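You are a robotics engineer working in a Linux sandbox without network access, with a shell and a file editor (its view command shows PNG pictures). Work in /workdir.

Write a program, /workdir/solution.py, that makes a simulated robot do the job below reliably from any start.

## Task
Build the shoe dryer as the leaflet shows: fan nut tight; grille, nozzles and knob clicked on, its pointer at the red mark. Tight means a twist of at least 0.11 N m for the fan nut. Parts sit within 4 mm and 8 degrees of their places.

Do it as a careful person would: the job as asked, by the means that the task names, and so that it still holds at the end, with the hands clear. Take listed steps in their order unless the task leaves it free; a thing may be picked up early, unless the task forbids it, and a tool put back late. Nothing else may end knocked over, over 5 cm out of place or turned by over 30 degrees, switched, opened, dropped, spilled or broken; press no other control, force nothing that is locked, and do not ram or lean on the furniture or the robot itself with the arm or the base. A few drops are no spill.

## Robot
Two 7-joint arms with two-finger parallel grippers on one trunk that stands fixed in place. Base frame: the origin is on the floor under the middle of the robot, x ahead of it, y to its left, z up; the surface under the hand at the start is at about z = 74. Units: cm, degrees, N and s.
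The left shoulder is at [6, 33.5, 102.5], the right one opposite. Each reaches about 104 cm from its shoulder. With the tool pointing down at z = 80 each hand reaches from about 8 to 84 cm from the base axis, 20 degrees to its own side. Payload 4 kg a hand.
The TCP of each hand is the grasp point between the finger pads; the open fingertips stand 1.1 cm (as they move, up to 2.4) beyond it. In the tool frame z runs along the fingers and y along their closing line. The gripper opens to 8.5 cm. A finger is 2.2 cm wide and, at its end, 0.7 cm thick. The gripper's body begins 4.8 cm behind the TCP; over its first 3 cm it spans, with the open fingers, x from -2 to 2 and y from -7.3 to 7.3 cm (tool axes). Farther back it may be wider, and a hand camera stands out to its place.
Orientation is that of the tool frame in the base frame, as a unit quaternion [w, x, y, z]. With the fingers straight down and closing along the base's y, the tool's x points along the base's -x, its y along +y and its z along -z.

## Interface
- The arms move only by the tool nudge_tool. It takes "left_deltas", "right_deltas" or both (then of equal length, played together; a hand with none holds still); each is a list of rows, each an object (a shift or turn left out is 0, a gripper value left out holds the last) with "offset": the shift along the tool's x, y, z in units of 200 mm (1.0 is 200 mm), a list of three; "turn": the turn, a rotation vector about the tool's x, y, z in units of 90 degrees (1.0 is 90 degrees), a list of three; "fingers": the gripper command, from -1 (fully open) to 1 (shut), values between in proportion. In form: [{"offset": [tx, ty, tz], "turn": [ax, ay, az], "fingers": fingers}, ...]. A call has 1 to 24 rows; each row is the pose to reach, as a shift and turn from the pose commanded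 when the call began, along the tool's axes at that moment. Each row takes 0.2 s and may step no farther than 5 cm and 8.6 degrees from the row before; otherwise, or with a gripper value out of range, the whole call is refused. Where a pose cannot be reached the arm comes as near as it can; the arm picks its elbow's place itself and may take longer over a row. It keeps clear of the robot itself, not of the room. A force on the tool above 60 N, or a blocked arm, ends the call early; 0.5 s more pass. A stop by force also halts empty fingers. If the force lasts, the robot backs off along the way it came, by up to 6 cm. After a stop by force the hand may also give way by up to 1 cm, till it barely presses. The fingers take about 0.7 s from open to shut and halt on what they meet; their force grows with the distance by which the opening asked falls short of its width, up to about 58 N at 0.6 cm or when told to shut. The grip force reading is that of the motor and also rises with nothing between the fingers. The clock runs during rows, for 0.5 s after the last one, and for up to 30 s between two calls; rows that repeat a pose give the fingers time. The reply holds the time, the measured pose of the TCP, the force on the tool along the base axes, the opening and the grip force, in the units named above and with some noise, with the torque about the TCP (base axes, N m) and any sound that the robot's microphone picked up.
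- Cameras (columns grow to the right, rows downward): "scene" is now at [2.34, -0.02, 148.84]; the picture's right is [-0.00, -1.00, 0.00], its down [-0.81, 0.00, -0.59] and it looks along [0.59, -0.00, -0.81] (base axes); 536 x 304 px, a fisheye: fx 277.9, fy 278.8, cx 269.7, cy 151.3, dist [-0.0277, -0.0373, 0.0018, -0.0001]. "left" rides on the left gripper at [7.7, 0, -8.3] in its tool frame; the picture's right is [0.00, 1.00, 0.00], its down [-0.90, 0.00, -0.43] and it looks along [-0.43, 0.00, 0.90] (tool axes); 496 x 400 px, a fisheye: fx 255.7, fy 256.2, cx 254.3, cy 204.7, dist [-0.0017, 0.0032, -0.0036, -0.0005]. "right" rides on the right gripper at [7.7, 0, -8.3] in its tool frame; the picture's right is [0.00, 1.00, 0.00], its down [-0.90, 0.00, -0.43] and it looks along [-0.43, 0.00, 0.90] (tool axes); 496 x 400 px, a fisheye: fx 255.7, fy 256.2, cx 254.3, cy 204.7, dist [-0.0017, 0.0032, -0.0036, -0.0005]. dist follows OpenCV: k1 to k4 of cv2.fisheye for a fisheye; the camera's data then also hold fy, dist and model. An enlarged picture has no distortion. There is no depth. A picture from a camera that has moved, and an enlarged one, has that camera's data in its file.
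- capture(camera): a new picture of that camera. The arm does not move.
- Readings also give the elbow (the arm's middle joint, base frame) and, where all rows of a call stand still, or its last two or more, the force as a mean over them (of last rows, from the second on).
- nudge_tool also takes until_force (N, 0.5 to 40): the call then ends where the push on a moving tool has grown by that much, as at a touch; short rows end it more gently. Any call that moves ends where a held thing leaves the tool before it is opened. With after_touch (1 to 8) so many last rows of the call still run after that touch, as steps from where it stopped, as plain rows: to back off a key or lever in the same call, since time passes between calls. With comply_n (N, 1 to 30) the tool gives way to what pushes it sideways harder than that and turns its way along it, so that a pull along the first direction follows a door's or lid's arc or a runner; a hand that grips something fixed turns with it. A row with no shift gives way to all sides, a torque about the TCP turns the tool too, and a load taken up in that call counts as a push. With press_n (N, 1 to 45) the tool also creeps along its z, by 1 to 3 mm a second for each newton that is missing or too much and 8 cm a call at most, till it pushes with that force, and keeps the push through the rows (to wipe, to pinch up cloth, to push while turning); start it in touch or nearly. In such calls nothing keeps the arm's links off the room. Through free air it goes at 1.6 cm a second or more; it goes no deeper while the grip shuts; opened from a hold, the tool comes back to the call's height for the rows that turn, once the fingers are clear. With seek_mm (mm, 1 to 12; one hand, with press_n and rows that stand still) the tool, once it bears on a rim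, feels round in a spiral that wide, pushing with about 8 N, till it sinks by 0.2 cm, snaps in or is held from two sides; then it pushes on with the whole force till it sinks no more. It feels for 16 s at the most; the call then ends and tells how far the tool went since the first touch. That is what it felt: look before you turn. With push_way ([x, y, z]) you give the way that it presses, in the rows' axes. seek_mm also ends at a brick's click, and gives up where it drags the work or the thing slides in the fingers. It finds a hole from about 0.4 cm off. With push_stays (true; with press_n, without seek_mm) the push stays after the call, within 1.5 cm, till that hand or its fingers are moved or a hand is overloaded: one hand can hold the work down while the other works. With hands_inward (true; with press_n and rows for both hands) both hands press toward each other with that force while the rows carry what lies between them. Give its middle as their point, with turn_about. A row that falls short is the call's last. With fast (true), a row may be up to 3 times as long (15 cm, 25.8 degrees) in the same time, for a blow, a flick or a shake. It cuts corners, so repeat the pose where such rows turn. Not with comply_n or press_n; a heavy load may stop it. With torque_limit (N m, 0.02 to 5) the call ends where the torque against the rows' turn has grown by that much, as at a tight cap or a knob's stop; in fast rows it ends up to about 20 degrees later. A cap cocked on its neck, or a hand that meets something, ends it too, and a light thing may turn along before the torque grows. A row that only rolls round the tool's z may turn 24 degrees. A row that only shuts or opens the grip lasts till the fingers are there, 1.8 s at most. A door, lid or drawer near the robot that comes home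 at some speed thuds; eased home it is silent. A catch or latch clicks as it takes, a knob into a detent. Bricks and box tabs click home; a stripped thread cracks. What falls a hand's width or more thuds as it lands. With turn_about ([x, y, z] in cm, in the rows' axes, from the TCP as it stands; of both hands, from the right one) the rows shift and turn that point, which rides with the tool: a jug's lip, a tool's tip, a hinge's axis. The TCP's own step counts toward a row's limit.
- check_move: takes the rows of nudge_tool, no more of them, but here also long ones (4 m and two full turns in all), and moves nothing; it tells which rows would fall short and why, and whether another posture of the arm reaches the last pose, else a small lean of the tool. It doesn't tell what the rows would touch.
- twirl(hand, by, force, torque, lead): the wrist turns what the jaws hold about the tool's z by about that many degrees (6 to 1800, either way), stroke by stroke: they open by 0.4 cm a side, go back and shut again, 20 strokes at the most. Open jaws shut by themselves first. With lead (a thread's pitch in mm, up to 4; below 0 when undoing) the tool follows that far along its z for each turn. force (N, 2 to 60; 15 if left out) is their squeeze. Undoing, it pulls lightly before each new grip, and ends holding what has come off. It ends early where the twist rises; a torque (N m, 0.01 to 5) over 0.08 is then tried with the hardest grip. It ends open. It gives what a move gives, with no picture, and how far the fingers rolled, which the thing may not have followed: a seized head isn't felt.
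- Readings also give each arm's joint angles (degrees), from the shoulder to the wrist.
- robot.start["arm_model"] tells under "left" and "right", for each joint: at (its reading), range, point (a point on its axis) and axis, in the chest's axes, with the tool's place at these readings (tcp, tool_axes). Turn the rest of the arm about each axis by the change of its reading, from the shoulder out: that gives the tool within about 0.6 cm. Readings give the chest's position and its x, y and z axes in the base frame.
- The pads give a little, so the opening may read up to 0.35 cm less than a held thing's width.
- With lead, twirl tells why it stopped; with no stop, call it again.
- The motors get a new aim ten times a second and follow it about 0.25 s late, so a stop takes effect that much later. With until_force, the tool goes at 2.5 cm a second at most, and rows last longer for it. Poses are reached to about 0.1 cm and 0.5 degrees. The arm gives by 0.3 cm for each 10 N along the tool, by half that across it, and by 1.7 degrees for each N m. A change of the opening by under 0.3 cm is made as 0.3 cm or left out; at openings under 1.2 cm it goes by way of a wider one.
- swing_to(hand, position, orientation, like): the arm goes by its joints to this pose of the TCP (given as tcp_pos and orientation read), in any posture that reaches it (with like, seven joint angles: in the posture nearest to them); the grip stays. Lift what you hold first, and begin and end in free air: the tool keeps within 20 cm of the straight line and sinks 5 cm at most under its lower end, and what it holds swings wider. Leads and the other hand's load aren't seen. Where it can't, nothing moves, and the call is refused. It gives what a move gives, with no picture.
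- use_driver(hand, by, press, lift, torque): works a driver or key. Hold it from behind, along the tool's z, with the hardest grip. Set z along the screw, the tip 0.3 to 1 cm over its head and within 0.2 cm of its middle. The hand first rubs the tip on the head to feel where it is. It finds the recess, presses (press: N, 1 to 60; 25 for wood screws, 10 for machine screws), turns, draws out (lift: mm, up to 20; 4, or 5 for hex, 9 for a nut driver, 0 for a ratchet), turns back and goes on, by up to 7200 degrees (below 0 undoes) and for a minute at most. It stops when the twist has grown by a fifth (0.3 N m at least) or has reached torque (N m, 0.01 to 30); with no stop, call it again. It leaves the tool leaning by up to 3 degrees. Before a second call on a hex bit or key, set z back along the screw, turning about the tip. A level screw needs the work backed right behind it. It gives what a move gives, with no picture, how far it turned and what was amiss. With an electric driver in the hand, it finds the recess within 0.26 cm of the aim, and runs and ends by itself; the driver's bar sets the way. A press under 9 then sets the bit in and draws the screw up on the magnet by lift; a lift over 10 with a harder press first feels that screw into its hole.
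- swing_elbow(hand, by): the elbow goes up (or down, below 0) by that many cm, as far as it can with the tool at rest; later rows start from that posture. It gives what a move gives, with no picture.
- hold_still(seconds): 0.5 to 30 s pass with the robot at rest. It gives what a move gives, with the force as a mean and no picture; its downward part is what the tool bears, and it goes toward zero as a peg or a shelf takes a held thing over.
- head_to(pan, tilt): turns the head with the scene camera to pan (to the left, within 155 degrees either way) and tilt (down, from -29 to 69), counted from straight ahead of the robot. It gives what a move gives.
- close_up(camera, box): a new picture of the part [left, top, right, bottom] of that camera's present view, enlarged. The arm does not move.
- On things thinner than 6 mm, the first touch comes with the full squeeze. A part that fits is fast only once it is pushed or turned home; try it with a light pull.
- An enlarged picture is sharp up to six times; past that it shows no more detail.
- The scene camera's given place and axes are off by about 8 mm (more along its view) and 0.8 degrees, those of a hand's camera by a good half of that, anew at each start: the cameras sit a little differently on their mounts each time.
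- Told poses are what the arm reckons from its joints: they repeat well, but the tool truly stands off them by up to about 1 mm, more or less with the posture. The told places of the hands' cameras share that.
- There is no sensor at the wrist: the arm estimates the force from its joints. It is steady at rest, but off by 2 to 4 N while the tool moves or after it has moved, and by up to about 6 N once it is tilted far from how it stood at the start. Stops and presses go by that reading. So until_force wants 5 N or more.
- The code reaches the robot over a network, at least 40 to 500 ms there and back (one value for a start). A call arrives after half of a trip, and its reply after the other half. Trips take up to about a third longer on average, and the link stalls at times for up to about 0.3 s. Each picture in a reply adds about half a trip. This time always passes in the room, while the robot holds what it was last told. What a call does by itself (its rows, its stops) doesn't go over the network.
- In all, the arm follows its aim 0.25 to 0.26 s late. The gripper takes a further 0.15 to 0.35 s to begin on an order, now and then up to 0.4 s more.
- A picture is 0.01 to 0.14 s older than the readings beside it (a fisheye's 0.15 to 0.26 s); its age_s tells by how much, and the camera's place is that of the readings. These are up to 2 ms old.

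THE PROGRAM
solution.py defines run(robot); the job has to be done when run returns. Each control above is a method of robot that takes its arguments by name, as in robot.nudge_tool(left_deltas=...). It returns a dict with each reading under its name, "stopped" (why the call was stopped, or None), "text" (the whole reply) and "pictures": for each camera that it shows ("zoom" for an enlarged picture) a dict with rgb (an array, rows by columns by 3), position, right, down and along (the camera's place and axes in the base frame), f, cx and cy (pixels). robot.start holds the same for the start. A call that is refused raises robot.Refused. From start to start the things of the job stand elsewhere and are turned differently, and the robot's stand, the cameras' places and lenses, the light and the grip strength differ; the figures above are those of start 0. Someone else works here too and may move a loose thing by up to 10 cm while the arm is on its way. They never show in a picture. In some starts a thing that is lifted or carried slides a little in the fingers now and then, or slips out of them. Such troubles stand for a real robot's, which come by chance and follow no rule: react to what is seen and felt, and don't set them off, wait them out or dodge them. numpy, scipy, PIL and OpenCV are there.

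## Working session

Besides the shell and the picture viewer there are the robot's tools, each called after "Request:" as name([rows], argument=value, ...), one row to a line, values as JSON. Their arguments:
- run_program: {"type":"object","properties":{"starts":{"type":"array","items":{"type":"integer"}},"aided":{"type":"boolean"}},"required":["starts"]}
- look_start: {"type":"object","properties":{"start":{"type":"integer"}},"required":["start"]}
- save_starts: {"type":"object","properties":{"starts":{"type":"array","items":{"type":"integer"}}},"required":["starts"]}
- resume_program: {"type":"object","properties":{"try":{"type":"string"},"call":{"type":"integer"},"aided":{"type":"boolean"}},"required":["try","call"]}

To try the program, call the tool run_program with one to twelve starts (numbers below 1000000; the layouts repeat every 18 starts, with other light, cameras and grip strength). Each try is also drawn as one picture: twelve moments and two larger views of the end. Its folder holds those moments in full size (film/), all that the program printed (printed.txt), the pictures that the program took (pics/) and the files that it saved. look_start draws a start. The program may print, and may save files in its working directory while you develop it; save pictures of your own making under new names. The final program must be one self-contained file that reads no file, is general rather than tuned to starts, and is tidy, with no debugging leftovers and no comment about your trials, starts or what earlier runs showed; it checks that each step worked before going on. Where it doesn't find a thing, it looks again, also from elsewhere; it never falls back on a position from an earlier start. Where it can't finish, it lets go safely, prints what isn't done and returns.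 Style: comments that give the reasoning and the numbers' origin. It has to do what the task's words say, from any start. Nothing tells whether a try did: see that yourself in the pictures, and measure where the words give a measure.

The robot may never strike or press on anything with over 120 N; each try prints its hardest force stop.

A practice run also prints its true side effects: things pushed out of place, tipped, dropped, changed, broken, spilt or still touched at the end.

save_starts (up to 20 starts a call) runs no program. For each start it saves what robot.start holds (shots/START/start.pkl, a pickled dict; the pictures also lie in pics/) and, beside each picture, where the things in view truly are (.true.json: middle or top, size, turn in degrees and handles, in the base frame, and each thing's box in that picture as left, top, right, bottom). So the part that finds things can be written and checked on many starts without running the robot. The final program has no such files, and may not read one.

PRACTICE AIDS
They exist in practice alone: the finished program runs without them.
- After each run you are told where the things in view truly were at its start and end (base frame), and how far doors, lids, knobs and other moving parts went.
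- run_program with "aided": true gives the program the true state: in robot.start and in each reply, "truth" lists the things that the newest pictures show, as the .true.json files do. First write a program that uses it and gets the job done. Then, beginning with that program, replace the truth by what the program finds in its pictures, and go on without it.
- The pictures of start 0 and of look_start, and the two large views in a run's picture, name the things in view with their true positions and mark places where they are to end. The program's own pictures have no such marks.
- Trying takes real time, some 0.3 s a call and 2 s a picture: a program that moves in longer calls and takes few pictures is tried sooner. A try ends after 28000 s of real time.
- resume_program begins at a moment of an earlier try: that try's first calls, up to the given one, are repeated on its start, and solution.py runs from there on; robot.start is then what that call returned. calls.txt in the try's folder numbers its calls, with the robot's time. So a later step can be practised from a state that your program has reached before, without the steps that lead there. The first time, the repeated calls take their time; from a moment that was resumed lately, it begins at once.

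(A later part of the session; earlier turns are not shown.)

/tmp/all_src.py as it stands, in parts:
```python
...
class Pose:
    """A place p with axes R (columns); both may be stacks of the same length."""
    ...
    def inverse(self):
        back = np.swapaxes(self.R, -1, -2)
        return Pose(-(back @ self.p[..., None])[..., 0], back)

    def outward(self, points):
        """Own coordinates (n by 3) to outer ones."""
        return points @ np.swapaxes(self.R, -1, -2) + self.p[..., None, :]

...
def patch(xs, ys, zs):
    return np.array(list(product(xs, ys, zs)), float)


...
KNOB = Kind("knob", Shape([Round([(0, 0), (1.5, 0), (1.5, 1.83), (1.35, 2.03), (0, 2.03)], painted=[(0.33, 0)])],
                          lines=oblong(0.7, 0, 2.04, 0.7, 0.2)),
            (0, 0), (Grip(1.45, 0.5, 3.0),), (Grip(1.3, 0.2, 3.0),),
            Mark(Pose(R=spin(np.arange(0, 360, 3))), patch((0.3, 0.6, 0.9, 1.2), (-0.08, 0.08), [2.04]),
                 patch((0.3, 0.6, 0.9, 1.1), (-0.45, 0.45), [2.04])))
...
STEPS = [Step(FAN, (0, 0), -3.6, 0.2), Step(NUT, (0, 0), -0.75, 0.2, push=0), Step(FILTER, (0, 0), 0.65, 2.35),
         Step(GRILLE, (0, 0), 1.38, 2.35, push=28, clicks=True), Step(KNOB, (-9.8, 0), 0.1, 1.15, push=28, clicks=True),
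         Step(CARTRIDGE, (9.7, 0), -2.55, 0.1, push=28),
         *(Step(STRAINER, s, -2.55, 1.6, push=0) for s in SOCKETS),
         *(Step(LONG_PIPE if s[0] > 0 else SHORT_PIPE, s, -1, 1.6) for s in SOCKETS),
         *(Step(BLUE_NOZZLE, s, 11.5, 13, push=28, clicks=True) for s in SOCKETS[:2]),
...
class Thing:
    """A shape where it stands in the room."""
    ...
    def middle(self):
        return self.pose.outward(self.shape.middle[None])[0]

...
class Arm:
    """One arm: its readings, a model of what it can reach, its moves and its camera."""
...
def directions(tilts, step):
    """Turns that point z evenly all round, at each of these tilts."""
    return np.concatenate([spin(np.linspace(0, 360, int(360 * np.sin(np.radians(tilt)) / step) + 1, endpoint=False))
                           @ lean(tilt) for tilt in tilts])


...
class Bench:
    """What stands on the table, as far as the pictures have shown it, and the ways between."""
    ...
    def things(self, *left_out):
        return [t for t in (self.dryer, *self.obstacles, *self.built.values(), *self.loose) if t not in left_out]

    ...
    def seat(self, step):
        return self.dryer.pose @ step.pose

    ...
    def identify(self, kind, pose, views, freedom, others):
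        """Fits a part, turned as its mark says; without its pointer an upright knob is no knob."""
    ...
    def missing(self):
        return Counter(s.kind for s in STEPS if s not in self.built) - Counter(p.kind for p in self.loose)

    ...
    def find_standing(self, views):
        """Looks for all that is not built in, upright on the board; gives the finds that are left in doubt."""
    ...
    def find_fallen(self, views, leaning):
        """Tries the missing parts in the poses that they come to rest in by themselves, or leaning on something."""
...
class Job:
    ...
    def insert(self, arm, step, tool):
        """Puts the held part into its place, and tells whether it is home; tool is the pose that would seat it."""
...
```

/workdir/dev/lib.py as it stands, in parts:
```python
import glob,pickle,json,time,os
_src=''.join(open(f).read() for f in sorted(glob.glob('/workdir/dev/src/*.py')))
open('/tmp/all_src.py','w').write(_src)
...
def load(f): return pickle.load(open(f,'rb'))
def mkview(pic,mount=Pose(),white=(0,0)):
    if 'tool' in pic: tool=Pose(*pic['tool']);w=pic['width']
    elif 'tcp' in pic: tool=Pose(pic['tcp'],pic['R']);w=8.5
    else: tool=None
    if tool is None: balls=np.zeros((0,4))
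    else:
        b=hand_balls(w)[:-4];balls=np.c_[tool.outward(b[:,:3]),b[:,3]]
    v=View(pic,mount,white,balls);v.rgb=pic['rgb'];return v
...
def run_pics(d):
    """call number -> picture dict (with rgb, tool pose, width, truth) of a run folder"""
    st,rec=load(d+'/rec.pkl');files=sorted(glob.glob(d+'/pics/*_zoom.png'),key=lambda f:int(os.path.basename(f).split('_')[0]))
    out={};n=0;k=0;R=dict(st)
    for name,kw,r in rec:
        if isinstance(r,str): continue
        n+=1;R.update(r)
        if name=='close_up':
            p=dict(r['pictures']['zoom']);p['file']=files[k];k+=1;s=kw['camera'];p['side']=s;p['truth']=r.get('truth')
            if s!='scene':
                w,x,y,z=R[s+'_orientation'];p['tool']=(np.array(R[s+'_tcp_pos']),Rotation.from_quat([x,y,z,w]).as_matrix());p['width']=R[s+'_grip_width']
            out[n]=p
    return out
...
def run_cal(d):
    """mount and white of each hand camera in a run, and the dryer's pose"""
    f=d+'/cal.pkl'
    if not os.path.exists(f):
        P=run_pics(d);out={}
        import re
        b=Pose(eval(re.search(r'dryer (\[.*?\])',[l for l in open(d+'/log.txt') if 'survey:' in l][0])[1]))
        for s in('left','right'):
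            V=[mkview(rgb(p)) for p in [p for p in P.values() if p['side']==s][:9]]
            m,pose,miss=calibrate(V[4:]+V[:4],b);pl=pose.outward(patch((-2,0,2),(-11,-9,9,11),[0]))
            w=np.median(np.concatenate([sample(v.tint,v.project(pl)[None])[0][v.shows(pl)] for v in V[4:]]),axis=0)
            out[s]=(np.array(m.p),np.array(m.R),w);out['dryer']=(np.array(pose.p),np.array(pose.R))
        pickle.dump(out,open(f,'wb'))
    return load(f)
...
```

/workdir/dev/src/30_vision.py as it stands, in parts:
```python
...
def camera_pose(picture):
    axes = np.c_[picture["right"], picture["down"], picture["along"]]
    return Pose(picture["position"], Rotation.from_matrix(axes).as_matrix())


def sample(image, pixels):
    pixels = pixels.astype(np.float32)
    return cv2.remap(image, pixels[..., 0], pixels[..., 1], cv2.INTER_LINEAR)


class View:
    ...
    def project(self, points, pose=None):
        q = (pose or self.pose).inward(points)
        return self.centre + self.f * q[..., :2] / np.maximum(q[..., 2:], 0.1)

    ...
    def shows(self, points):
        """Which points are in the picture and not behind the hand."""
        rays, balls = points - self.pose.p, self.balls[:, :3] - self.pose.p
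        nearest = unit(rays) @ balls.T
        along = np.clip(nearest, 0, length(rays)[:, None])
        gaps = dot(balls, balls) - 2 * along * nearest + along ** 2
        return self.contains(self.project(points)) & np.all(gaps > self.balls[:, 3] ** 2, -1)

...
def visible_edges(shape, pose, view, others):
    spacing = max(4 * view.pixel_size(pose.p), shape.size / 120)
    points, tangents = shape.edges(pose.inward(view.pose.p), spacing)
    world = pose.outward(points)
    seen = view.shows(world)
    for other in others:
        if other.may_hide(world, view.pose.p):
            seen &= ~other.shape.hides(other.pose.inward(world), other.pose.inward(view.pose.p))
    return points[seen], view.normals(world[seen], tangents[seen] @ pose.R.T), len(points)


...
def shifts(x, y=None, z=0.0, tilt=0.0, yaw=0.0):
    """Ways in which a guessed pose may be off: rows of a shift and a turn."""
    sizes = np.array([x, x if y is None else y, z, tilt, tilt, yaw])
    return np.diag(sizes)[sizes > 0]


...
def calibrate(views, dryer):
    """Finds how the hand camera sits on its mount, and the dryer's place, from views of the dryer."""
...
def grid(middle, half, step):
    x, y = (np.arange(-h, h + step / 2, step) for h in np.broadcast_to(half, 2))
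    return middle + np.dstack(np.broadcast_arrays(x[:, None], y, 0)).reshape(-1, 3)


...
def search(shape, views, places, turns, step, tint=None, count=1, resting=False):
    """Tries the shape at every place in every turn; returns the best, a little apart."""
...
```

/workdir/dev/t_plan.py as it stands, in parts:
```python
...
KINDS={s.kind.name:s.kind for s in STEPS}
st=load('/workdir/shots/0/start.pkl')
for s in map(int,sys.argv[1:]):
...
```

```bash
cd /workdir; sed -i 's/spacing = max(4 \* view.pixel_size(pose.p), shape.size/spacing = max(4 * view.pixel_size(pose.p + pose.R @ shape.middle), shape.size/' dev/src/30_vision.py; cat > dev/cases.py <<'E'
import sys,re;sys.path.insert(0,'/workdir/dev')
from lib import *
KINDS={s.kind.name:s.kind for s in STEPS}
_a=Arm(None,'left',dict(load('/workdir/shots/0/start.pkl')));CAM=_a.camera
def jpic(f):
    p=json.load(open(f[:-3]+'json'));p['file']=f;p['rgb']=cv2.imread(f)[...,::-1].copy()
    t=camera_pose(p)@CAM.inverse();p['tool']=(t.p,t.R);p['width']=0;return p
def files(d): return sorted(glob.glob(d+'/pics/*_zoom.png')+glob.glob(d+'/pics/*_scene.png'),key=lambda f:int(os.path.basename(f).split('_')[0]))[1:]
def jcal(d):
    f=d+'/jcal.pkl'
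    if not os.path.exists(f):
        F=files(d)[2:20];out={}
        b=Pose(eval(re.search(r'dryer (\[.*?\])',[l for l in open(d+'/log.txt') if 'survey:' in l][0])[1]))
        for s,G in(('left',F[:9]),('right',F[9:])):
            V=[mkview(jpic(g)) for g in G]
            m,pose,miss=calibrate(V[4:]+V[:4],b);pl=pose.outward(patch((-2,0,2),(-11,-9,9,11),[0]))
            w=np.median(np.concatenate([sample(v.tint,v.project(pl)[None])[0][v.shows(pl)] for v in V[4:]]),axis=0)
            out[s]=(np.array(m.p),np.array(m.R),w);out['dryer']=(np.array(pose.p),np.array(pose.R))
        pickle.dump(out,open(f,'wb'))
    return load(f)
def jview(C,f,side): c=C[side];return mkview(jpic(f),Pose(c[0],c[1]),c[2])
def cases(d):
    """(kind, truth, built steps, files after the drop) for each hard drop"""
    F=files(d);at=[k for k,f in enumerate(F) if 'scene' in f];built=[];k=0
    for l in open(d+'/log.txt'):
        m=re.search(r'RESULT (\d+) .* ok',l)
        if m: built.append(STEPS[int(m[1])])
        m=re.search(r'DROP (.*?) (\(.*\)|None) (\w+)',l)
        if m:
            if m[3]=='HARD': yield KINDS[m[1]],eval(m[2]),list(built),F[at[k]+1:]
            k+=1
def bench_for(d,built,F):
    C=jcal(d);V=[jview(C,f,'left' if k<4 else 'right') for k,f in enumerate(F[:8])]
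    B=Bench(Pose(*C['dryer']),[])
    for s in built: B.built[s]=Thing(s.kind.shape,B.seat(s),s.kind)
    return B,V
E
cat > /tmp/a7.py <<'E'
import sys;sys.path.insert(0,'/workdir/dev')
from cases import *
for s in (11,16,2,3,7):
    d=f'/workdir/runs/018_start{s}'
    for kind,t,built,F in cases(d):
        if kind is not KNOB: continue
        B,V=bench_for(d,built,F);B.find_standing(V);print(s,t,[k.name for k in B.missing()])
        p=np.array(t[0]);vs=[v for v in V if v.shows(p[None])[0]]
        print('  tints',[sample(v.tint,v.project(p[None]+[0,0,.5])[None])[0,0].round(2).tolist() for v in vs],'board',[sample(v.tint,v.project(p[None]+[-3,0,-1])[None])[0,0].round(2).tolist() for v in vs][:1])
        for lean_ in (False,True):
            f=[x for k,x in B.find_fallen(V,lean_) if k is kind]
            print('  ',[(Thing(kind.shape,x.pose).middle.round(0).astype(int).tolist(),round(float(x.score),2)) for x in f])
        top=search(kind.shape,V,grid(np.r_[p[:2],74.5],.7,.7),directions((0,86,180),25),.7,kind.tint,1,True)[0]
        top2=search(kind.shape,V,grid(np.r_[p[:2],74.5],.7,.7),directions((0,86,180),25),.7,None,1,True)[0]
        g=B.identify(kind,top.pose,V,shifts(.5,z=.5,tilt=12,yaw=12),B.things())
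        print('   local rough',round(top.score,2),'no tint',round(top2.score,2),'fit',round(g.score,2),round(float(g.pose.tilt)))
E
time timeout 570 python3 /tmp/a7.py
```

```text
real	9m30.024s
user	9m31.788s
sys	0m4.251s
```

```bash
cd /workdir && ls dev dev/src && wc -l dev/src/*.py && cat dev/mk.sh && cat dev/src/00_head.py dev/src/10_geometry.py dev/src/20_things.py
```

```text
dev:
aid_head.py
aid_run.py
base.py
cal.pkl
cal0.py
calls.py
cases.py
corr0_left.npy
corr0_right.npy
drops.py
geo.py
hooks.py
lg.sh
lib.py
mk.sh
mont.py
probe1.py
prof.py
show.sh
src
src_014
t1.py
t_cal.py
t_find.py
t_plan.py
t_right.py
t_sur.py
tune.py
tune2.py
tune3.py

dev/src:
00_head.py
10_geometry.py
20_things.py
30_vision.py
40_arm.py
50_bench.py
60_job.py
   18 dev/src/00_head.py
  233 dev/src/10_geometry.py
  181 dev/src/20_things.py
  289 dev/src/30_vision.py
  197 dev/src/40_arm.py
  310 dev/src/50_bench.py
  398 dev/src/60_job.py
 1626 total
#!/bin/bash
# mk.sh [extra dev files...]: builds solution.py
cd /workdir; cat dev/src/*.py "$@" > solution.py; python3 -m pyflakes solution.py 2>/dev/null | head; python3 -c "import ast;ast.parse(open('solution.py').read())"; wc -l solution.py
"""Builds the shoe dryer in the leaflet's order.

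Lengths are in cm, angles in degrees, forces in N, places in the robot's base frame.

Every thing is known by its shape.  One model of that shape serves to find it in pictures
(its edges), to tell what it hides, and to keep the hands clear of it (its distance field).
"""
from collections import Counter
from contextlib import suppress
from dataclasses import dataclass, replace
from functools import cache, cached_property
from itertools import product

import cv2
import numpy as np
from scipy.ndimage import distance_transform_edt, maximum_filter1d
from scipy.optimize import least_squares
from scipy.spatial.transform import Rotation, Slerp


# ---------------------------------------------------------------------------- geometry

UP = np.array([0.0, 0.0, 1.0])
DOWN_AXES = np.diag([-1.0, 1.0, -1.0])  # the tool pointing down, closing along y


def length(v):
    return np.linalg.norm(v, axis=-1)


def unit(v):
    return v / (length(v)[..., None] + 1e-12)


def dot(a, b):
    return np.sum(a * b, axis=-1)


def wrap(angle):
    return (angle + 180) % 360 - 180


def heading(v):
    return np.degrees(np.arctan2(v[..., 1], v[..., 0]))


def turn(vector):
    """Rotation matrix, or a stack of them, from rotation vectors in degrees."""
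    return Rotation.from_rotvec(vector, degrees=True).as_matrix()


def turn_vector(R):
    return Rotation.from_matrix(R).as_rotvec(degrees=True)


def turn_between(a, b):
    """The least rotation that takes direction a to direction b."""
    axis = np.cross(a, b)
    return turn(unit(axis) * np.degrees(np.arctan2(length(axis), dot(a, b))))


def spin(angle):
    """Rotation about z."""
    return turn(np.multiply.outer(angle, UP))


def lean(angle):
    """Rotation about y."""
    return turn(np.multiply.outer(angle, [0.0, 1.0, 0.0]))


class Pose:
    """A place p with axes R (columns); both may be stacks of the same length."""

    def __init__(self, p=(0, 0, 0), R=np.eye(3)):
        p, R = np.asarray(p, float), np.asarray(R, float)
        stack = np.broadcast_shapes(p.shape[:-1], R.shape[:-2])
        self.p, self.R = np.broadcast_to(p, stack + (3,)), np.broadcast_to(R, stack + (3, 3))

    def __matmul__(self, other):
        return Pose(self.p + (self.R @ other.p[..., None])[..., 0], self.R @ other.R)

    def __getitem__(self, index):
        return Pose(self.p[index], self.R[index])

    def __len__(self):
        return len(self.p)

    @staticmethod
    def join(stacks):
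        return Pose(np.concatenate([s.p for s in stacks]), np.concatenate([s.R for s in stacks]))

    @property
    def axis(self):
        return self.R[..., 2]

    @property
    def tilt(self):
        return np.degrees(np.arccos(np.clip(self.axis[..., 2], -1, 1)))

    def inverse(self):
        back = np.swapaxes(self.R, -1, -2)
        return Pose(-(back @ self.p[..., None])[..., 0], back)

    def outward(self, points):
        """Own coordinates (n by 3) to outer ones."""
        return points @ np.swapaxes(self.R, -1, -2) + self.p[..., None, :]

    def inward(self, points):
        return (points - self.p) @ self.R

    def raised(self, by):
        return Pose(self.p + np.multiply.outer(by, UP), self.R)

    def backed(self, by):
        return self @ Pose(-np.multiply.outer(by, UP))

    def at_height(self, z):
        return self.raised(z - self.p[..., 2])


class Round:
    """A solid of revolution about z, from its outline (r, z) taken anticlockwise."""

    CELL, BORDER = 0.025, 3.0

    def __init__(self, outline, at=(0, 0), painted=(), faint=()):
        self.corners = np.array(outline, float)
        self.at = np.array([*at, 0.0])
        self.painted = painted  # circles (r, z) where only the colour changes
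        self.faint = faint  # the like, but they show only from close by
        rim = spin(np.arange(0, 360, 15))[:, 0]
        rings = np.concatenate([np.linspace(a, b, int(length(b - a) / 2) + 1, endpoint=False)
                                for a, b in zip(self.corners, np.roll(self.corners, -1, 0))])
        self.hull = self.at + np.concatenate([r * rim + z * UP for r, z in rings])
        self.low = np.array([0, self.corners[:, 1].min() - self.BORDER])
        columns, rows = ((self.corners.max(0) + self.BORDER - self.low) / self.CELL).astype(int)
        inside = np.zeros((rows, columns), np.uint8)
        cv2.fillPoly(inside, [np.rint((self.corners - self.low) / self.CELL).astype(np.int32)], 1)
        self.field = self.CELL * (cv2.distanceTransform(1 - inside, cv2.DIST_L2, 5)
                                  - cv2.distanceTransform(inside, cv2.DIST_L2, 5))

    def distance(self, points):
        q = points - self.at
        column = np.hypot(q[..., 0], q[..., 1]) / self.CELL
        row = (q[..., 2] - self.low[1]) / self.CELL
        i = np.clip(row + 0.5, 0, self.field.shape[0] - 1).astype(int)
        j = np.minimum(column + 0.5, self.field.shape[1] - 1).astype(int)
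        beyond = np.hypot(row - i, column - j)
        return np.hypot(self.field[i, j], self.CELL * beyond * (beyond > 1)) * np.sign(self.field[i, j])

    def edges(self, eye, spacing):
        """Points on sharp rims and on the contour seen from eye, with their tangents."""
        eye = eye - self.at
        reach, side = np.hypot(*eye[:2]) + 1e-6, np.arctan2(eye[1], eye[0])
        run = np.roll(self.corners, -1, 0) - self.corners
        normals = unit(run[:, ::-1] * [1, -1])
        points, tangents = [np.empty((0, 3))], [np.empty((0, 3))]

        def ring(r, z, keep):
            count = max(12, int(2 * np.pi * r / spacing))
            a = np.arange(count) * 2 * np.pi / count
            a = side + a[keep(np.cos(a))]
            points.append(np.c_[r * np.cos(a), r * np.sin(a), np.full(len(a), z)])
            tangents.append(np.c_[-np.sin(a), np.cos(a), np.zeros(len(a))])

        for r, z in (*self.painted, *(self.faint if spacing < 0.14 else ())):
            ring(r, z, np.isfinite)
        for k, (r, z) in enumerate(self.corners):
            before, after = normals[k - 1], normals[k]
            if r > 0 and before[0] * after[1] > before[1] * after[0]:  # hollow corners hardly show
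                def seen(cos):
                    faces = [n[0] * (reach * cos - r) + n[1] * (eye[2] - z) > 0 for n in (before, after)]
                    sharp = before @ after < 0.8
                    return faces[0] | faces[1] if sharp else faces[0] ^ faces[1]
                ring(r, z, seen)
            if abs(after[0]) > 0.05 and r + run[k, 0] / 2 > 0:
                # A wall's contour lies where its normal is square to the line of sight.
                cos = (r - after[1] * (eye[2] - z) / after[0]) / reach
                if abs(cos) < 1 and after[0] > 0:
                    shown = length(run[k]) * reach / length(eye)
                    count = int(shown / spacing + 0.7)
                    along = self.corners[k] + run[k] * ((np.arange(count) + 0.5) / max(count, 1))[:, None]
                    for a in side + np.arccos(cos) * np.array([-1, 1]):
                        frame = np.array([[np.cos(a), np.sin(a), 0], UP])
                        points.append(along @ frame)
                        tangents.append(np.tile(unit(run[k]) @ frame, (count, 1)))
        return np.concatenate(points) + self.at, np.concatenate(tangents)


class Block:
    """A box with rounded edges, or with rounded upright edges only."""

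    def __init__(self, middle, size, rounding=0.0, corner=0.0):
        self.middle, self.half = np.array(middle, float), np.array(size) / 2
        self.rounding, self.corner = rounding, corner
        self.hull = self.middle + self.half * (np.array(list(np.ndindex(3, 3, 3))) - 1)

    def distance(self, points):
        q = np.abs(points - self.middle) - self.half + self.rounding
        flat = q[..., :2] + self.corner
        q = np.stack([length(np.maximum(flat, 0)) + np.minimum(flat.max(-1), 0) - self.corner, q[..., 2]], -1)
        return length(np.maximum(q, 0)) + np.minimum(q.max(-1), 0) - self.rounding

    def edges(self, eye, spacing):
        points, tangents = [], []
        for k in range(2 if self.corner else 3):
            along, first, second = np.roll(np.eye(3), -k, 0)
            half = self.half[k] - self.rounding - self.corner
            count = max(2, int(2 * half / spacing))
            line = np.outer(np.linspace(-half, half, count), along)
            for out in (first + second, first - second, second - first, -first - second):
                core = self.middle + out * (self.half - self.rounding)
                normal = unit(np.cross(along, eye - core))
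                normal = normal * np.sign(normal @ out)
                on_contour = np.all(normal * out > -1e-6)
                if on_contour or not self.rounding:
                    points.append(core + line + normal * self.rounding)
                    tangents.append(np.tile(along, (count, 1)))
        return np.concatenate(points), np.concatenate(tangents)


class Shape:
    """Solids less holes, with lines painted on them."""

    def __init__(self, solids, holes=(), lines=()):
        self.solids, self.holes, self.lines = solids, holes, np.array(lines, float)
        self.hull = np.concatenate([s.hull for s in solids])
        self.middle = (self.hull.min(0) + self.hull.max(0)) / 2
        self.size, self.top = 2 * length(self.hull - self.middle).max(), self.hull[:, 2].max()

    def distance(self, points):
        d = np.min([s.distance(points) for s in self.solids], axis=0)
        for hole in self.holes:
            d = np.maximum(d, -hole.distance(points))
        return d

    def hides(self, points, eye):
        """Which points lie behind the shape's own material."""
        steps = np.cumsum(np.linspace(0.08, 0.4, 48))
        rays = points[:, None] + unit(eye - points)[:, None] * steps[:, None]
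        return self.distance(rays).min(1) < -0.05

    def edges(self, eye, spacing):
        found = [s.edges(eye, spacing) for s in self.solids]
        for a, b in self.lines:
            count = max(2, int(length(b - a) / spacing))
            found.append((a + np.outer((np.arange(count) + 0.5) / count, b - a), np.tile(unit(b - a), (count, 1))))
        points, tangents = (np.concatenate(x) for x in zip(*found))
        seen = ~self.hides(points, eye) & (points[:, 2] > -0.01)  # what is sunk into the plate shows no edge
        return points[seen], tangents[seen]


# ---------------------------------------------------------------------------- the kit
# All sizes were measured in calibrated close-ups.  A part's origin is the middle of its foot.

def oblong(x, y, z, half_x, half_y):
    corners = [(x + a * half_x, y + b * half_y, z) for a, b in ((1, 1), (-1, 1), (-1, -1), (1, -1))]
    return list(zip(corners, corners[1:] + corners[:1]))


@dataclass(frozen=True)
class Grip:
    """A way to hold a part; the yaws are those of the tool about the part's axis."""
    height: float  # of the pads on the part
    beyond: float  # how far the fingertips go past that
    width: float
    yaws: tuple = tuple(range(0, 360, 15))
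    tilts: tuple = (0, 10, 19, 28)  # a tilted tool reaches farther

    def slanted(self, *tilts):
        return replace(self, tilts=tilts + tuple(-tilt for tilt in tilts))

    @property
    def opening(self):
        return min(self.width + 1.4, 8.5)

    def tools(self, tilt):
        """Poses of the tool in the part's frame, tilted about the closing line."""
        R = spin(np.array(self.yaws)) @ lean(tilt) @ DOWN_AXES
        # Tilted, one corner of each pad dips; under 30 degrees the grip moves up to make room for it.
        height = self.height + 0.01 * abs(tilt) * (abs(tilt) < 30)
        beyond = self.beyond + max(0.5 - abs(abs(tilt) - 90) / 90, 0)  # square to the part, no corner reaches past its middle
        return Pose(height * UP + (beyond - tip_reach(self.width)) * R[..., 2], R)


@dataclass(frozen=True, eq=False)
class Mark:
    """Paint that tells apart those turns of a part that leave its outline the same."""
    turns: Pose
    bright: np.ndarray
    dark: np.ndarray


@dataclass(frozen=True, eq=False)
class Kind:
    name: str
    shape: Shape
    tint: tuple  # log(red / green) and log(blue / green), less those of the white plate
    grips: tuple  # from above
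    waists: tuple = ()  # from the side, to right a part that has fallen over
    mark: Mark = None
    straddle: float = 0  # the opening at which the fingertips press on its top


def pipe_kind(name, h):
    outline = [(0, 0), (1.6, 0), (1.6, h - 1.9), (2, h - 1.9), (2, h - 1.5), (1.6, h - 1.5), (1.6, h), (0, h)]
    return Kind(name, Shape([Round(outline, painted=[(1.33, 0), (1.33, h)])]), (0, 0), (Grip(h - 0.6, 0.6, 3.2),),
                tuple(Grip(z, 0.7, 3.2) for z in (h - 4.5, h / 2 + 1)), straddle=1.8)


def nozzle_kind(name, tint):
    outline = [(0, 0), (2.07, 0), (2.07, 1.7), (2.3, 2.3), (2.55, 3), (2.56, 4), (2.3, 4.9), (1.8, 5.55), (1.05, 6.04), (0, 6.2)]
    return Kind(name, Shape([Round(outline, painted=[(1.65, 0)])]), tint, (Grip(3.5, 1.3, 5.1),), (Grip(3.5, 0.9, 5.1),))


def patch(xs, ys, zs):
    return np.array(list(product(xs, ys, zs)), float)


FAN = Kind("fan wheel", Shape([Round([(0.46, 0), (3.78, 0), (3.78, 2.17), (3.38, 2.17), (3.38, 0.3), (1.1, 0.3),
                                      (1.1, 2.8), (0.46, 2.8)])]),
           (-0.77, 0.05), (Grip(2.25, 0.5, 2.2),), (Grip(1.4, 0.3, 7.55),), straddle=1.3)
NUT = Kind("fan nut", Shape([Round([(0, 0), (1.12, 0), (1.12, 1.3), (0, 1.3)], painted=[(0.46, 0), (0.46, 1.3)])]),
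           (0.15, -0.7), (Grip(0.85, 0.45, 2.3, tilts=(0,)),), (Grip(0.9, 0.1, 2.3),))
FILTER = Kind("filter", Shape([Round([(0, 0), (4.3, 0), (4.3, 0.67), (0.75, 0.67), (0.75, 2.05), (0, 2.05)],
                                     painted=[(3.98, 0.67)])]),
              (0.11, -0.66), (Grip(1.55, 0.5, 1.6),))
GRILLE = Kind("grille", Shape([Round([(5.02, 0), (5.42, 0), (5.42, 2), (1.1, 2), (1.1, 3.62), (0, 3.62), (0, 1.7), (5.02, 1.7)],
                                     painted=[(r, 2) for r in (5.03, 4.54, 4.23, 3.7, 3.4, 2.85, 2.53)])]),
              (0, 0), (Grip(2.95, 0.6, 2.2),))
# The knob's white pointer lies along its x.
KNOB = Kind("knob", Shape([Round([(0, 0), (1.5, 0), (1.5, 1.83), (1.35, 2.03), (0, 2.03)], painted=[(0.33, 0)])],
                          lines=oblong(0.7, 0, 2.04, 0.7, 0.2)),
            (0, 0), (Grip(1.45, 0.5, 3.0),), (Grip(1.3, 0.2, 3.0),),
            Mark(Pose(R=spin(np.arange(0, 360, 3))), patch((0.3, 0.6, 0.9, 1.2), (-0.08, 0.08), [2.04]),
                 patch((0.3, 0.6, 0.9, 1.1), (-0.45, 0.45), [2.04])))
# The cartridge is square; its lettering runs along the top of both broad faces.
CARTRIDGE = Kind("cartridge", Shape([Block((0, 0, 2.5), (2.2, 5, 5), rounding=0.3)]),
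                 (0.24, 0.54), (Grip(4.2, 0.8, 5, (0, 180)), Grip(4.2, 0.8, 2.2, (90, 270))),
                 (Grip(2.8, 0.3, 5, (0, 180)), Grip(2.8, 0.3, 2.2, (90, 270))),
                 Mark(Pose(2.5 * UP, turn(np.outer((0, 90, 180, 270), (1, 0, 0)))) @ Pose(-2.5 * UP),
                      *(patch((-1.11, 1.11), np.linspace(-1, 1, 9), zs) for zs in ((3.8, 4.1), (0.9, 1.2)))))
STRAINER = Kind("strainer", Shape([Round([(0, 0), (1.58, 0), (1.58, 1.5), (1.35, 1.5), (1.35, 0.2), (0, 0.2)],
                                         painted=[(1.35, 0)], faint=[(1.35, 0.2)])]),
                (0, 0), (Grip(1.2, 0.35, 3.2),), (Grip(1.0, 0.1, 3.2),), straddle=2.2)
PIPES = LONG_PIPE, SHORT_PIPE = pipe_kind("long pipe", 14), pipe_kind("short pipe", 9)
BLUE_NOZZLE, ORANGE_NOZZLE = nozzle_kind("blue nozzle", (-0.43, 0.56)), nozzle_kind("orange nozzle", (0.57, -0.7))

# The dryer's origin is the middle of the fan well, level with the plate's edge; x runs from dial to slot.
SOCKETS = [(8.5, -10.8), (8.5, 10.8), (-8.5, -10.8), (-8.5, 10.8)]
SOCKET_WALL = [(1.66, -1), (2.24, -1), (2.24, 1.45), (1.85, 1.45), (1.66, 1.32)]
SOCKET = Shape([Round(SOCKET_WALL)])
DRYER = Shape(
    [Block((0, 0, -2.8), (24.95, 28.95, 5.6), corner=3),
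     Round([(4.08, -1), (5.6, -1), (5.6, 0.9), (4.94, 1.25), (4.94, 2.24), (4.6, 2.24), (4.38, 2.08), (4.38, 0.55), (4.08, 0.55)])]
    + [Round(SOCKET_WALL, at=s) for s in SOCKETS],
    holes=[Round([(0, -3.9), (4.08, -3.9), (4.08, 6), (0, 6)]), Block((9.7, 0, 0), (2.6, 5.3, 4.9))]
    + [Round([(0, -2.65), (1.66, -2.65), (1.66, 3), (0, 3)], at=s) for s in SOCKETS],
    lines=oblong(9.7, 0, 0, 1.3, 2.6))
LEAFLET = Shape([Block((0, 0, 15), (0.1, 42.2, 30.1))])
BUMP = Shape([Block((0, 0, 0), (1, 1, 1), rounding=0.5)])  # whatever a fingertip has met
BOARD, TABLE = -5.5, -6.4  # heights from the plate
LOW, HIGH = BOARD + 5, BOARD + 14  # heights to travel over: that of most parts, and that of the long pipes
BOARD_TINT = (-0.21, -0.12)


@dataclass(frozen=True, eq=False)
class Step:
    """One part and its place; heights are those of the part's foot, from the plate."""
    kind: Kind
    at: tuple
    seat: float
    rim: float  # where the part first meets what takes it
    push: float = 14  # through the grip, in which parts slide from 35 N on
    clicks: bool = False

    @property
    def pose(self):
        return Pose((*self.at, self.seat))

    @property
    def depth(self):
        return self.rim - self.seat

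    @property
    def fall(self):
        """The fingers can't follow a strainer into its socket: it is let go under the rim."""
        return self.depth - 0.55 if self.kind is STRAINER else 0


# The leaflet's order.  The red mark lies along x from the knob.  A pipe stands on its strainer;
# the long ones, with the blue nozzles, go on the slot's side.
STEPS = [Step(FAN, (0, 0), -3.6, 0.2), Step(NUT, (0, 0), -0.75, 0.2, push=0), Step(FILTER, (0, 0), 0.65, 2.35),
         Step(GRILLE, (0, 0), 1.38, 2.35, push=28, clicks=True), Step(KNOB, (-9.8, 0), 0.1, 1.15, push=28, clicks=True),
         Step(CARTRIDGE, (9.7, 0), -2.55, 0.1, push=28),
         *(Step(STRAINER, s, -2.55, 1.6, push=0) for s in SOCKETS),
         *(Step(LONG_PIPE if s[0] > 0 else SHORT_PIPE, s, -1, 1.6) for s in SOCKETS),
         *(Step(BLUE_NOZZLE, s, 11.5, 13, push=28, clicks=True) for s in SOCKETS[:2]),
         *(Step(ORANGE_NOZZLE, s, 6.5, 8, push=28, clicks=True) for s in SOCKETS[2:])]


@dataclass(eq=False)
class Thing:
    """A shape where it stands in the room."""
    shape: Shape
    pose: Pose
    kind: Kind = None

    @property
    def middle(self):
        return self.pose.outward(self.shape.middle[None])[0]

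    @property
    def hull(self):
        return self.pose.outward(self.shape.hull)

    def distance(self, points):
        """Exact nearby, too small farther off."""
        d = length(points - self.middle) - self.shape.size / 2
        d[d < 8] = self.shape.distance(self.pose.inward(points[d < 8]))
        return d

    def overlaps(self, other):
        points = np.concatenate([self.hull, (self.hull + self.middle) / 2])
        concentric = length(self.middle - other.middle) < min(self.shape.size, other.shape.size, 6) / 3  # as thin walls may be
        return concentric or other.distance(points).min() < -0.45

    def may_hide(self, points, eye):
        rays, spans = unit(eye - points), self.middle - points
        misses = length(spans - rays * np.maximum(dot(spans, rays), 0)[:, None])
        return np.any(misses < self.shape.size / 2)
```

```bash
cd /workdir && cat dev/src/30_vision.py
```

```text
# ---------------------------------------------------------------------------- vision

def camera_pose(picture):
    axes = np.c_[picture["right"], picture["down"], picture["along"]]
    return Pose(picture["position"], Rotation.from_matrix(axes).as_matrix())


def sample(image, pixels):
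    pixels = pixels.astype(np.float32)
    return cv2.remap(image, pixels[..., 0], pixels[..., 1], cv2.INTER_LINEAR)


class View:
    """An enlarged (undistorted) picture, the camera's place and the hand's balls in front of it."""

    def __init__(self, picture, mount, white, balls):
        self.told, self.balls = camera_pose(picture), balls
        self.pose = self.told @ mount
        self.f, self.centre = picture["f"], np.array([picture["cx"], picture["cy"]])
        self.size = np.array(picture["rgb"].shape[1::-1])
        # Logarithms make contrast independent of the light; the 14 keeps the grain of dark areas down.
        red, green, blue = np.log(picture["rgb"].astype(np.float32) + 14).transpose(2, 0, 1)
        self.tint = cv2.GaussianBlur(np.dstack([red - green, blue - green]), (0, 0), 1.2) - np.float32(white)
        self.light = cv2.GaussianBlur((red + green + blue) / 3, (0, 0), 0.8)
        planes = np.dstack([self.light, 1.2 * self.tint])
        self.slopes = [cv2.Sobel(planes, cv2.CV_32F, *d, scale=1 / 8) for d in ((1, 0), (0, 1))]
        self.maps = {}

    def project(self, points, pose=None):
        q = (pose or self.pose).inward(points)
        return self.centre + self.f * q[..., :2] / np.maximum(q[..., 2:], 0.1)

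    def normals(self, points, tangents):
        along = unit(self.project(points + 0.01 * tangents) - self.project(points))
        return along[..., ::-1] * [1, -1]

    def pixel_size(self, point):
        return max(self.pose.inward(point)[2], 1) / self.f

    def contains(self, pixels):
        return np.all((pixels > 2) & (pixels < self.size - 3), -1)

    def shows(self, points):
        """Which points are in the picture and not behind the hand."""
        rays, balls = points - self.pose.p, self.balls[:, :3] - self.pose.p
        nearest = unit(rays) @ balls.T
        along = np.clip(nearest, 0, length(rays)[:, None])
        gaps = dot(balls, balls) - 2 * along * nearest + along ** 2
        return self.contains(self.project(points)) & np.all(gaps > self.balls[:, 3] ** 2, -1)

    @cached_property
    def thin_edges(self):
        """One-pixel edges as cosine and sine of twice their direction, and where the view is free."""
        gx, gy = self.slopes
        doubled = (dot(gx, gx) - dot(gy, gy)) + 2j * dot(gx, gy)
        strength, angle = np.sqrt(np.abs(doubled)), np.angle(doubled)
        pixels = np.dstack(np.meshgrid(*map(np.arange, self.size)))
        across = np.dstack([np.cos(angle / 2), np.sin(angle / 2)])
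        crest = (strength > sample(strength, pixels + across)) & (strength >= sample(strength, pixels - across))
        coarse = (pixels[4::8, 4::8] - self.centre) / self.f
        far = self.pose.outward(30 * np.dstack([coarse, np.ones(coarse.shape[:2])]).reshape(-1, 3))
        free = cv2.resize(np.float32(self.shows(far)).reshape(coarse.shape[:2]), tuple(self.size))
        edge = crest * clearness(strength) * free
        return np.dstack([edge * np.cos(angle), edge * np.sin(angle), free]).astype(np.float32)

    def edge_map(self, blur):
        """The thin edges, widened so that a clear one still reads 1."""
        blur = max(1.0, round(blur * 2) / 2)
        if blur not in self.maps:
            wide = cv2.GaussianBlur(self.thin_edges, (0, 0), blur)
            wide[..., :2] /= np.maximum(length(wide[..., :2]), 0.4 / blur)[..., None]
            self.maps[blur] = wide
        return self.maps[blur]

    def crests(self, pixels, normals, reach):
        """For each offset along each normal: where the nearest edge lies, and how clear it is."""
        offsets = np.arange(-reach, reach + 1)
        lines = pixels[:, None] + normals[:, None] * offsets[:, None]
        gx, gy = (sample(s, lines) for s in self.slopes)
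        nx, ny = normals.T[..., None, None]
        across, along = length(gx * nx + gy * ny), length(gx * ny - gy * nx)
        before, after = np.roll(across, 1, 1), np.roll(across, -1, 1)
        clear = clearness(across - along) * (across > before) * (across >= after) * (np.abs(offsets) < reach)
        exact = offsets + 0.5 * (after - before) / np.maximum(2 * across - before - after, 1e-6) * (clear > 0)
        index = np.arange(len(offsets))
        below = np.maximum.accumulate(np.where(clear > 0.2, index, -999), 1)
        above = np.minimum.accumulate(np.where(clear > 0.2, index, 999)[:, ::-1], 1)[:, ::-1]
        nearest = np.clip(np.where(index - below <= above - index, below, above), 0, 2 * reach)
        return np.take_along_axis(exact, nearest, 1), np.take_along_axis(clear, nearest, 1)


def clearness(slope):
    """0 for grain (under 1 % a pixel), toward 1 for an edge."""
    slope = np.maximum(slope, 0) ** 2
    return slope / (slope + 0.02 ** 2)


def visible_edges(shape, pose, view, others):
    spacing = max(4 * view.pixel_size(pose.p + pose.R @ shape.middle), shape.size / 120)
    points, tangents = shape.edges(pose.inward(view.pose.p), spacing)
    world = pose.outward(points)
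    seen = view.shows(world)
    for other in others:
        if other.may_hide(world, view.pose.p):
            seen &= ~other.shape.hides(other.pose.inward(world), other.pose.inward(view.pose.p))
    return points[seen], view.normals(world[seen], tangents[seen] @ pose.R.T), len(points)


@dataclass
class Fit:
    pose: Pose
    score: float = 0.0  # the share of the visible edges that was found
    shown: float = 0.0  # the share of the edges that was in view
    count: int = 0  # of edge points in view
    matches: tuple = ()  # for each view: model points, normals, where along those the edges lay

    @property
    def support(self):
        """Edges found beyond chance, which gives about 0.3: this ranks rival readings of one thing."""
        return (self.score - 0.3) * self.count


def shifts(x, y=None, z=0.0, tilt=0.0, yaw=0.0):
    """Ways in which a guessed pose may be off: rows of a shift and a turn."""
    sizes = np.array([x, x if y is None else y, z, tilt, tilt, yaw])
    return np.diag(sizes)[sizes > 0]


def fit(shape, pose, views, freedom, others=(), pivot=None):
    """Moves the shape, within its freedom, until its edges lie on those of the pictures."""
    pivot = shape.middle if pivot is None else pivot
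    start, about = pose, pose.outward(pivot[None])[0]

    def moved(x):
        motion = x @ freedom
        R = turn(motion[3:])
        return Pose(about + motion[:3] + R @ (start.p - about), R @ start.R)

    x, random = np.zeros(len(freedom)), np.random.default_rng(0)
    for spread, tries in ((1.0, 600), (0.25, 60), (0.0, 1)):
        pose, seen, total = moved(x), [], 0
        for view in views:
            points, normals, count = visible_edges(shape, pose, view, others)
            total += count
            if len(points):
                pixels = view.project(pose.outward(points))
                slopes = np.array([dot(view.project(moved(x + step).outward(points)) - pixels, normals) / 0.02
                                   for step in 0.02 * np.eye(len(x))]).T
                seen.append((view, points, normals, pixels, slopes))
        if sum(len(s[1]) for s in seen) < 12:
            return Fit(pose)
        slopes = np.concatenate([s[4] for s in seen])
        reach = int(np.clip(1.2 * spread * length(slopes).max(), 0, 60)) + 5
        places, clear = (np.concatenate(t) for t in zip(*(s[0].crests(s[3], s[2], reach) for s in seen)))
        # The models hold to about 0.3 mm, the edges to about a pixel.
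        blur = np.concatenate([np.full(len(s[1]), np.hypot(0.9, 0.03 / s[0].pixel_size(about))) for s in seen])
        rows = np.arange(len(slopes))

        def compare(steps, width):
            offsets = steps @ slopes.T
            k = np.clip(np.rint(offsets) + reach, 0, 2 * reach).astype(int)
            misses = places[rows, k] - offsets
            return misses, clear[rows, k] * np.exp(-0.5 * (misses / (width * blur)) ** 2)

        def merit(steps, width):
            return compare(steps, width)[1].mean(1) - 0.01 * dot(x + steps, x + steps)

        steps = spread * random.uniform(-1, 1, (tries, len(x))) * np.linspace(0, 1, tries)[:, None] ** 0.5
        steps = steps[np.argsort(-merit(steps, 2))[:16]]
        for width in (3, 2, 2, 1.5, 1, 1, 1)[0 if spread else 3:]:
            misses, weights = compare(steps, width)
            weighted = (weights / blur ** 2)[:, None] * slopes.T / 8  # neighbouring points err alike
            steps = steps + np.linalg.solve(weighted @ slopes + np.eye(len(x)),
                                            weighted @ misses[..., None] - (x + steps)[..., None])[..., 0]
        step = steps[np.argmax(merit(steps, 1))]
        x = x + step
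    misses, weights = (a[0] for a in compare(step[None], 1))
    cuts = np.cumsum([len(s[1]) for s in seen])[:-1]
    matches = [(view, points[good], normals[good], (dot(pixels, normals) + offsets)[good])
               for (view, points, normals, pixels, _), offsets, good
               in zip(seen, np.split(slopes @ step + misses, cuts), np.split(weights > 0.2, cuts))]
    return Fit(moved(x), weights.mean(), len(slopes) / total, len(slopes), matches)


def read_mark(kind, pose, views):
    """Turns a part's pose so that its mark lies where the pictures have it; also gives the contrast."""
    poses = pose @ kind.mark.turns
    contrast, weight = np.zeros(len(poses)), 1e-6
    for view in views:
        seen = ~kind.shape.hides(kind.mark.bright, pose.inward(view.pose.p))
        if seen.any() and view.shows(pose.outward(kind.mark.bright[seen])).mean() > 0.7:
            bright, dark = (sample(view.light, view.project(poses.outward(points[seen]))).mean(1)
                            for points in (kind.mark.bright, kind.mark.dark))
            contrast += (bright - dark) / view.pixel_size(pose.p)
            weight += 1 / view.pixel_size(pose.p)
    return poses[np.argmax(contrast)], contrast.max() / weight


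def calibrate(views, dryer):
    """Finds how the hand camera sits on its mount, and the dryer's place, from views of the dryer."""

    def unpack(x):
        return Pose(x[:3], turn(x[3:6])), Pose(dryer.p + x[6:9], spin(x[9]) @ dryer.R)

    def misses(x):
        mount, place = unpack(x)
        pixels = [dot(view.project(place.outward(points), view.told @ mount), normals) - found
                  for f in fits for view, points, normals, found in f.matches]
        return np.concatenate(pixels + [5 * x[:6]])

    places = np.concatenate([grid(dryer.p + z * UP, 3, 0.6) for z in (-2, -1, 0, 1, 2)])
    dryer = search(DRYER, views, places, spin(np.arange(-6, 7, 2)) @ dryer.R, 0.6)[0].pose
    x = np.zeros(10)
    # Each view is fitted by itself; from the joint solution the fits are then repeated more tightly.
    for freedom in (shifts(0.8, z=0.5, yaw=1.5), shifts(0.3, z=0.3, tilt=0.5, yaw=0.5), shifts(0.1, z=0.1, tilt=0.2, yaw=0.2)):
        fits = [fit(DRYER, unpack(x)[1], [view], freedom) for view in views]
        fits = [f for f in fits if f.shown > 0.2]
        fits = [f for f in fits if f.score > 0.7 * max(g.score for g in fits)]
        solved = least_squares(misses, x, loss="cauchy")
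        x = solved.x
        for view in views:
            view.pose = view.told @ unpack(x)[0]
    return *unpack(x), np.median(np.abs(solved.fun))


def grid(middle, half, step):
    x, y = (np.arange(-h, h + step / 2, step) for h in np.broadcast_to(half, 2))
    return middle + np.dstack(np.broadcast_arrays(x[:, None], y, 0)).reshape(-1, 3)


@cache
def template(shape, direction):
    """Some of the edges that the shape shows toward a direction (whole numbers, own axes)."""
    points, tangents = shape.edges(shape.middle + 40 * unit(np.array(direction, float)), shape.size / 30)
    chosen = np.linspace(0, len(points) - 1, int(40 + 2.5 * shape.size)).astype(int)
    return points[chosen], tangents[chosen]


def likeness(view, tint, pixels):
    """How well the picture has a part's tint at these pixels, 0 to 1."""
    if tint is None:
        return np.ones(pixels.shape[:-1])
    seen, tint = sample(view.tint, pixels), np.array(tint)
    if not tint.any():
        return np.exp(-0.5 * (length(seen) / 0.16) ** 2)
    # Shade and gloss change the depth of a tint, hardly its direction.
    depth = seen @ tint / (tint @ tint)
    return np.clip((depth - 0.25) / 0.25, 0, 1) * np.exp(-(1 - unit(seen) @ unit(tint)) / 0.03)


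def search(shape, views, places, turns, step, tint=None, count=1, resting=False):
    """Tries the shape at every place in every turn; returns the best, a little apart."""
    best, best_turn = np.zeros(len(places)), np.zeros(len(places), int)
    lifts = [-(shape.hull @ R[2]).min() * UP * resting - (R @ shape.middle) * [1, 1, 0] for R in turns]
    for k, (R, lift) in enumerate(zip(turns, lifts)):
        total, cover = np.zeros(len(places)), np.full(len(places), 0.5)
        for view in views:
            middles = places + lift + R @ shape.middle
            spots = view.pose.inward(middles).astype(np.float32)
            inside = np.flatnonzero(view.contains(view.project(middles)))
            if not len(inside):
                continue
            edges = view.edge_map(0.55 * step * view.f / np.median(spots[inside, 2]))
            directions = np.rint(3.5 * unit(view.pose.p - middles[inside]) @ R).astype(int)
            groups = directions @ [1, 16, 256]
            for group in np.unique(groups):
                members = inside[groups == group][:32000]
                points, tangents = template(shape, tuple(directions[np.argmax(groups == group)]))
                arms = (points - shape.middle) @ R.T
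                nx, ny = view.normals(middles[members].mean(0) + arms, tangents @ R.T).T

                def pixels(offsets):
                    q = spots[members, None] + (offsets @ view.pose.R).astype(np.float32)
                    return np.float32(view.centre) + np.float32(view.f) * q[..., :2] / q[..., 2:]

                found = sample(edges, pixels(arms))
                colour = likeness(view, tint, pixels(0.75 * arms[::4])).mean(1)
                total[members] += colour * (found[..., 0] @ (nx * nx - ny * ny) + found[..., 1] @ (2 * nx * ny)) / len(nx)
                cover[members] += found[..., 2].mean(1)
        best_turn[total / cover > best] = k
        best = np.maximum(best, total / cover)
    found = []
    for _ in range(count):
        k = np.argmax(best)
        found.append(Fit(Pose(places[k] + lifts[best_turn[k]], turns[best_turn[k]]), best[k]))
        best[length((places - places[k])[:, :2]) < 1.5] = -1
    return found
```

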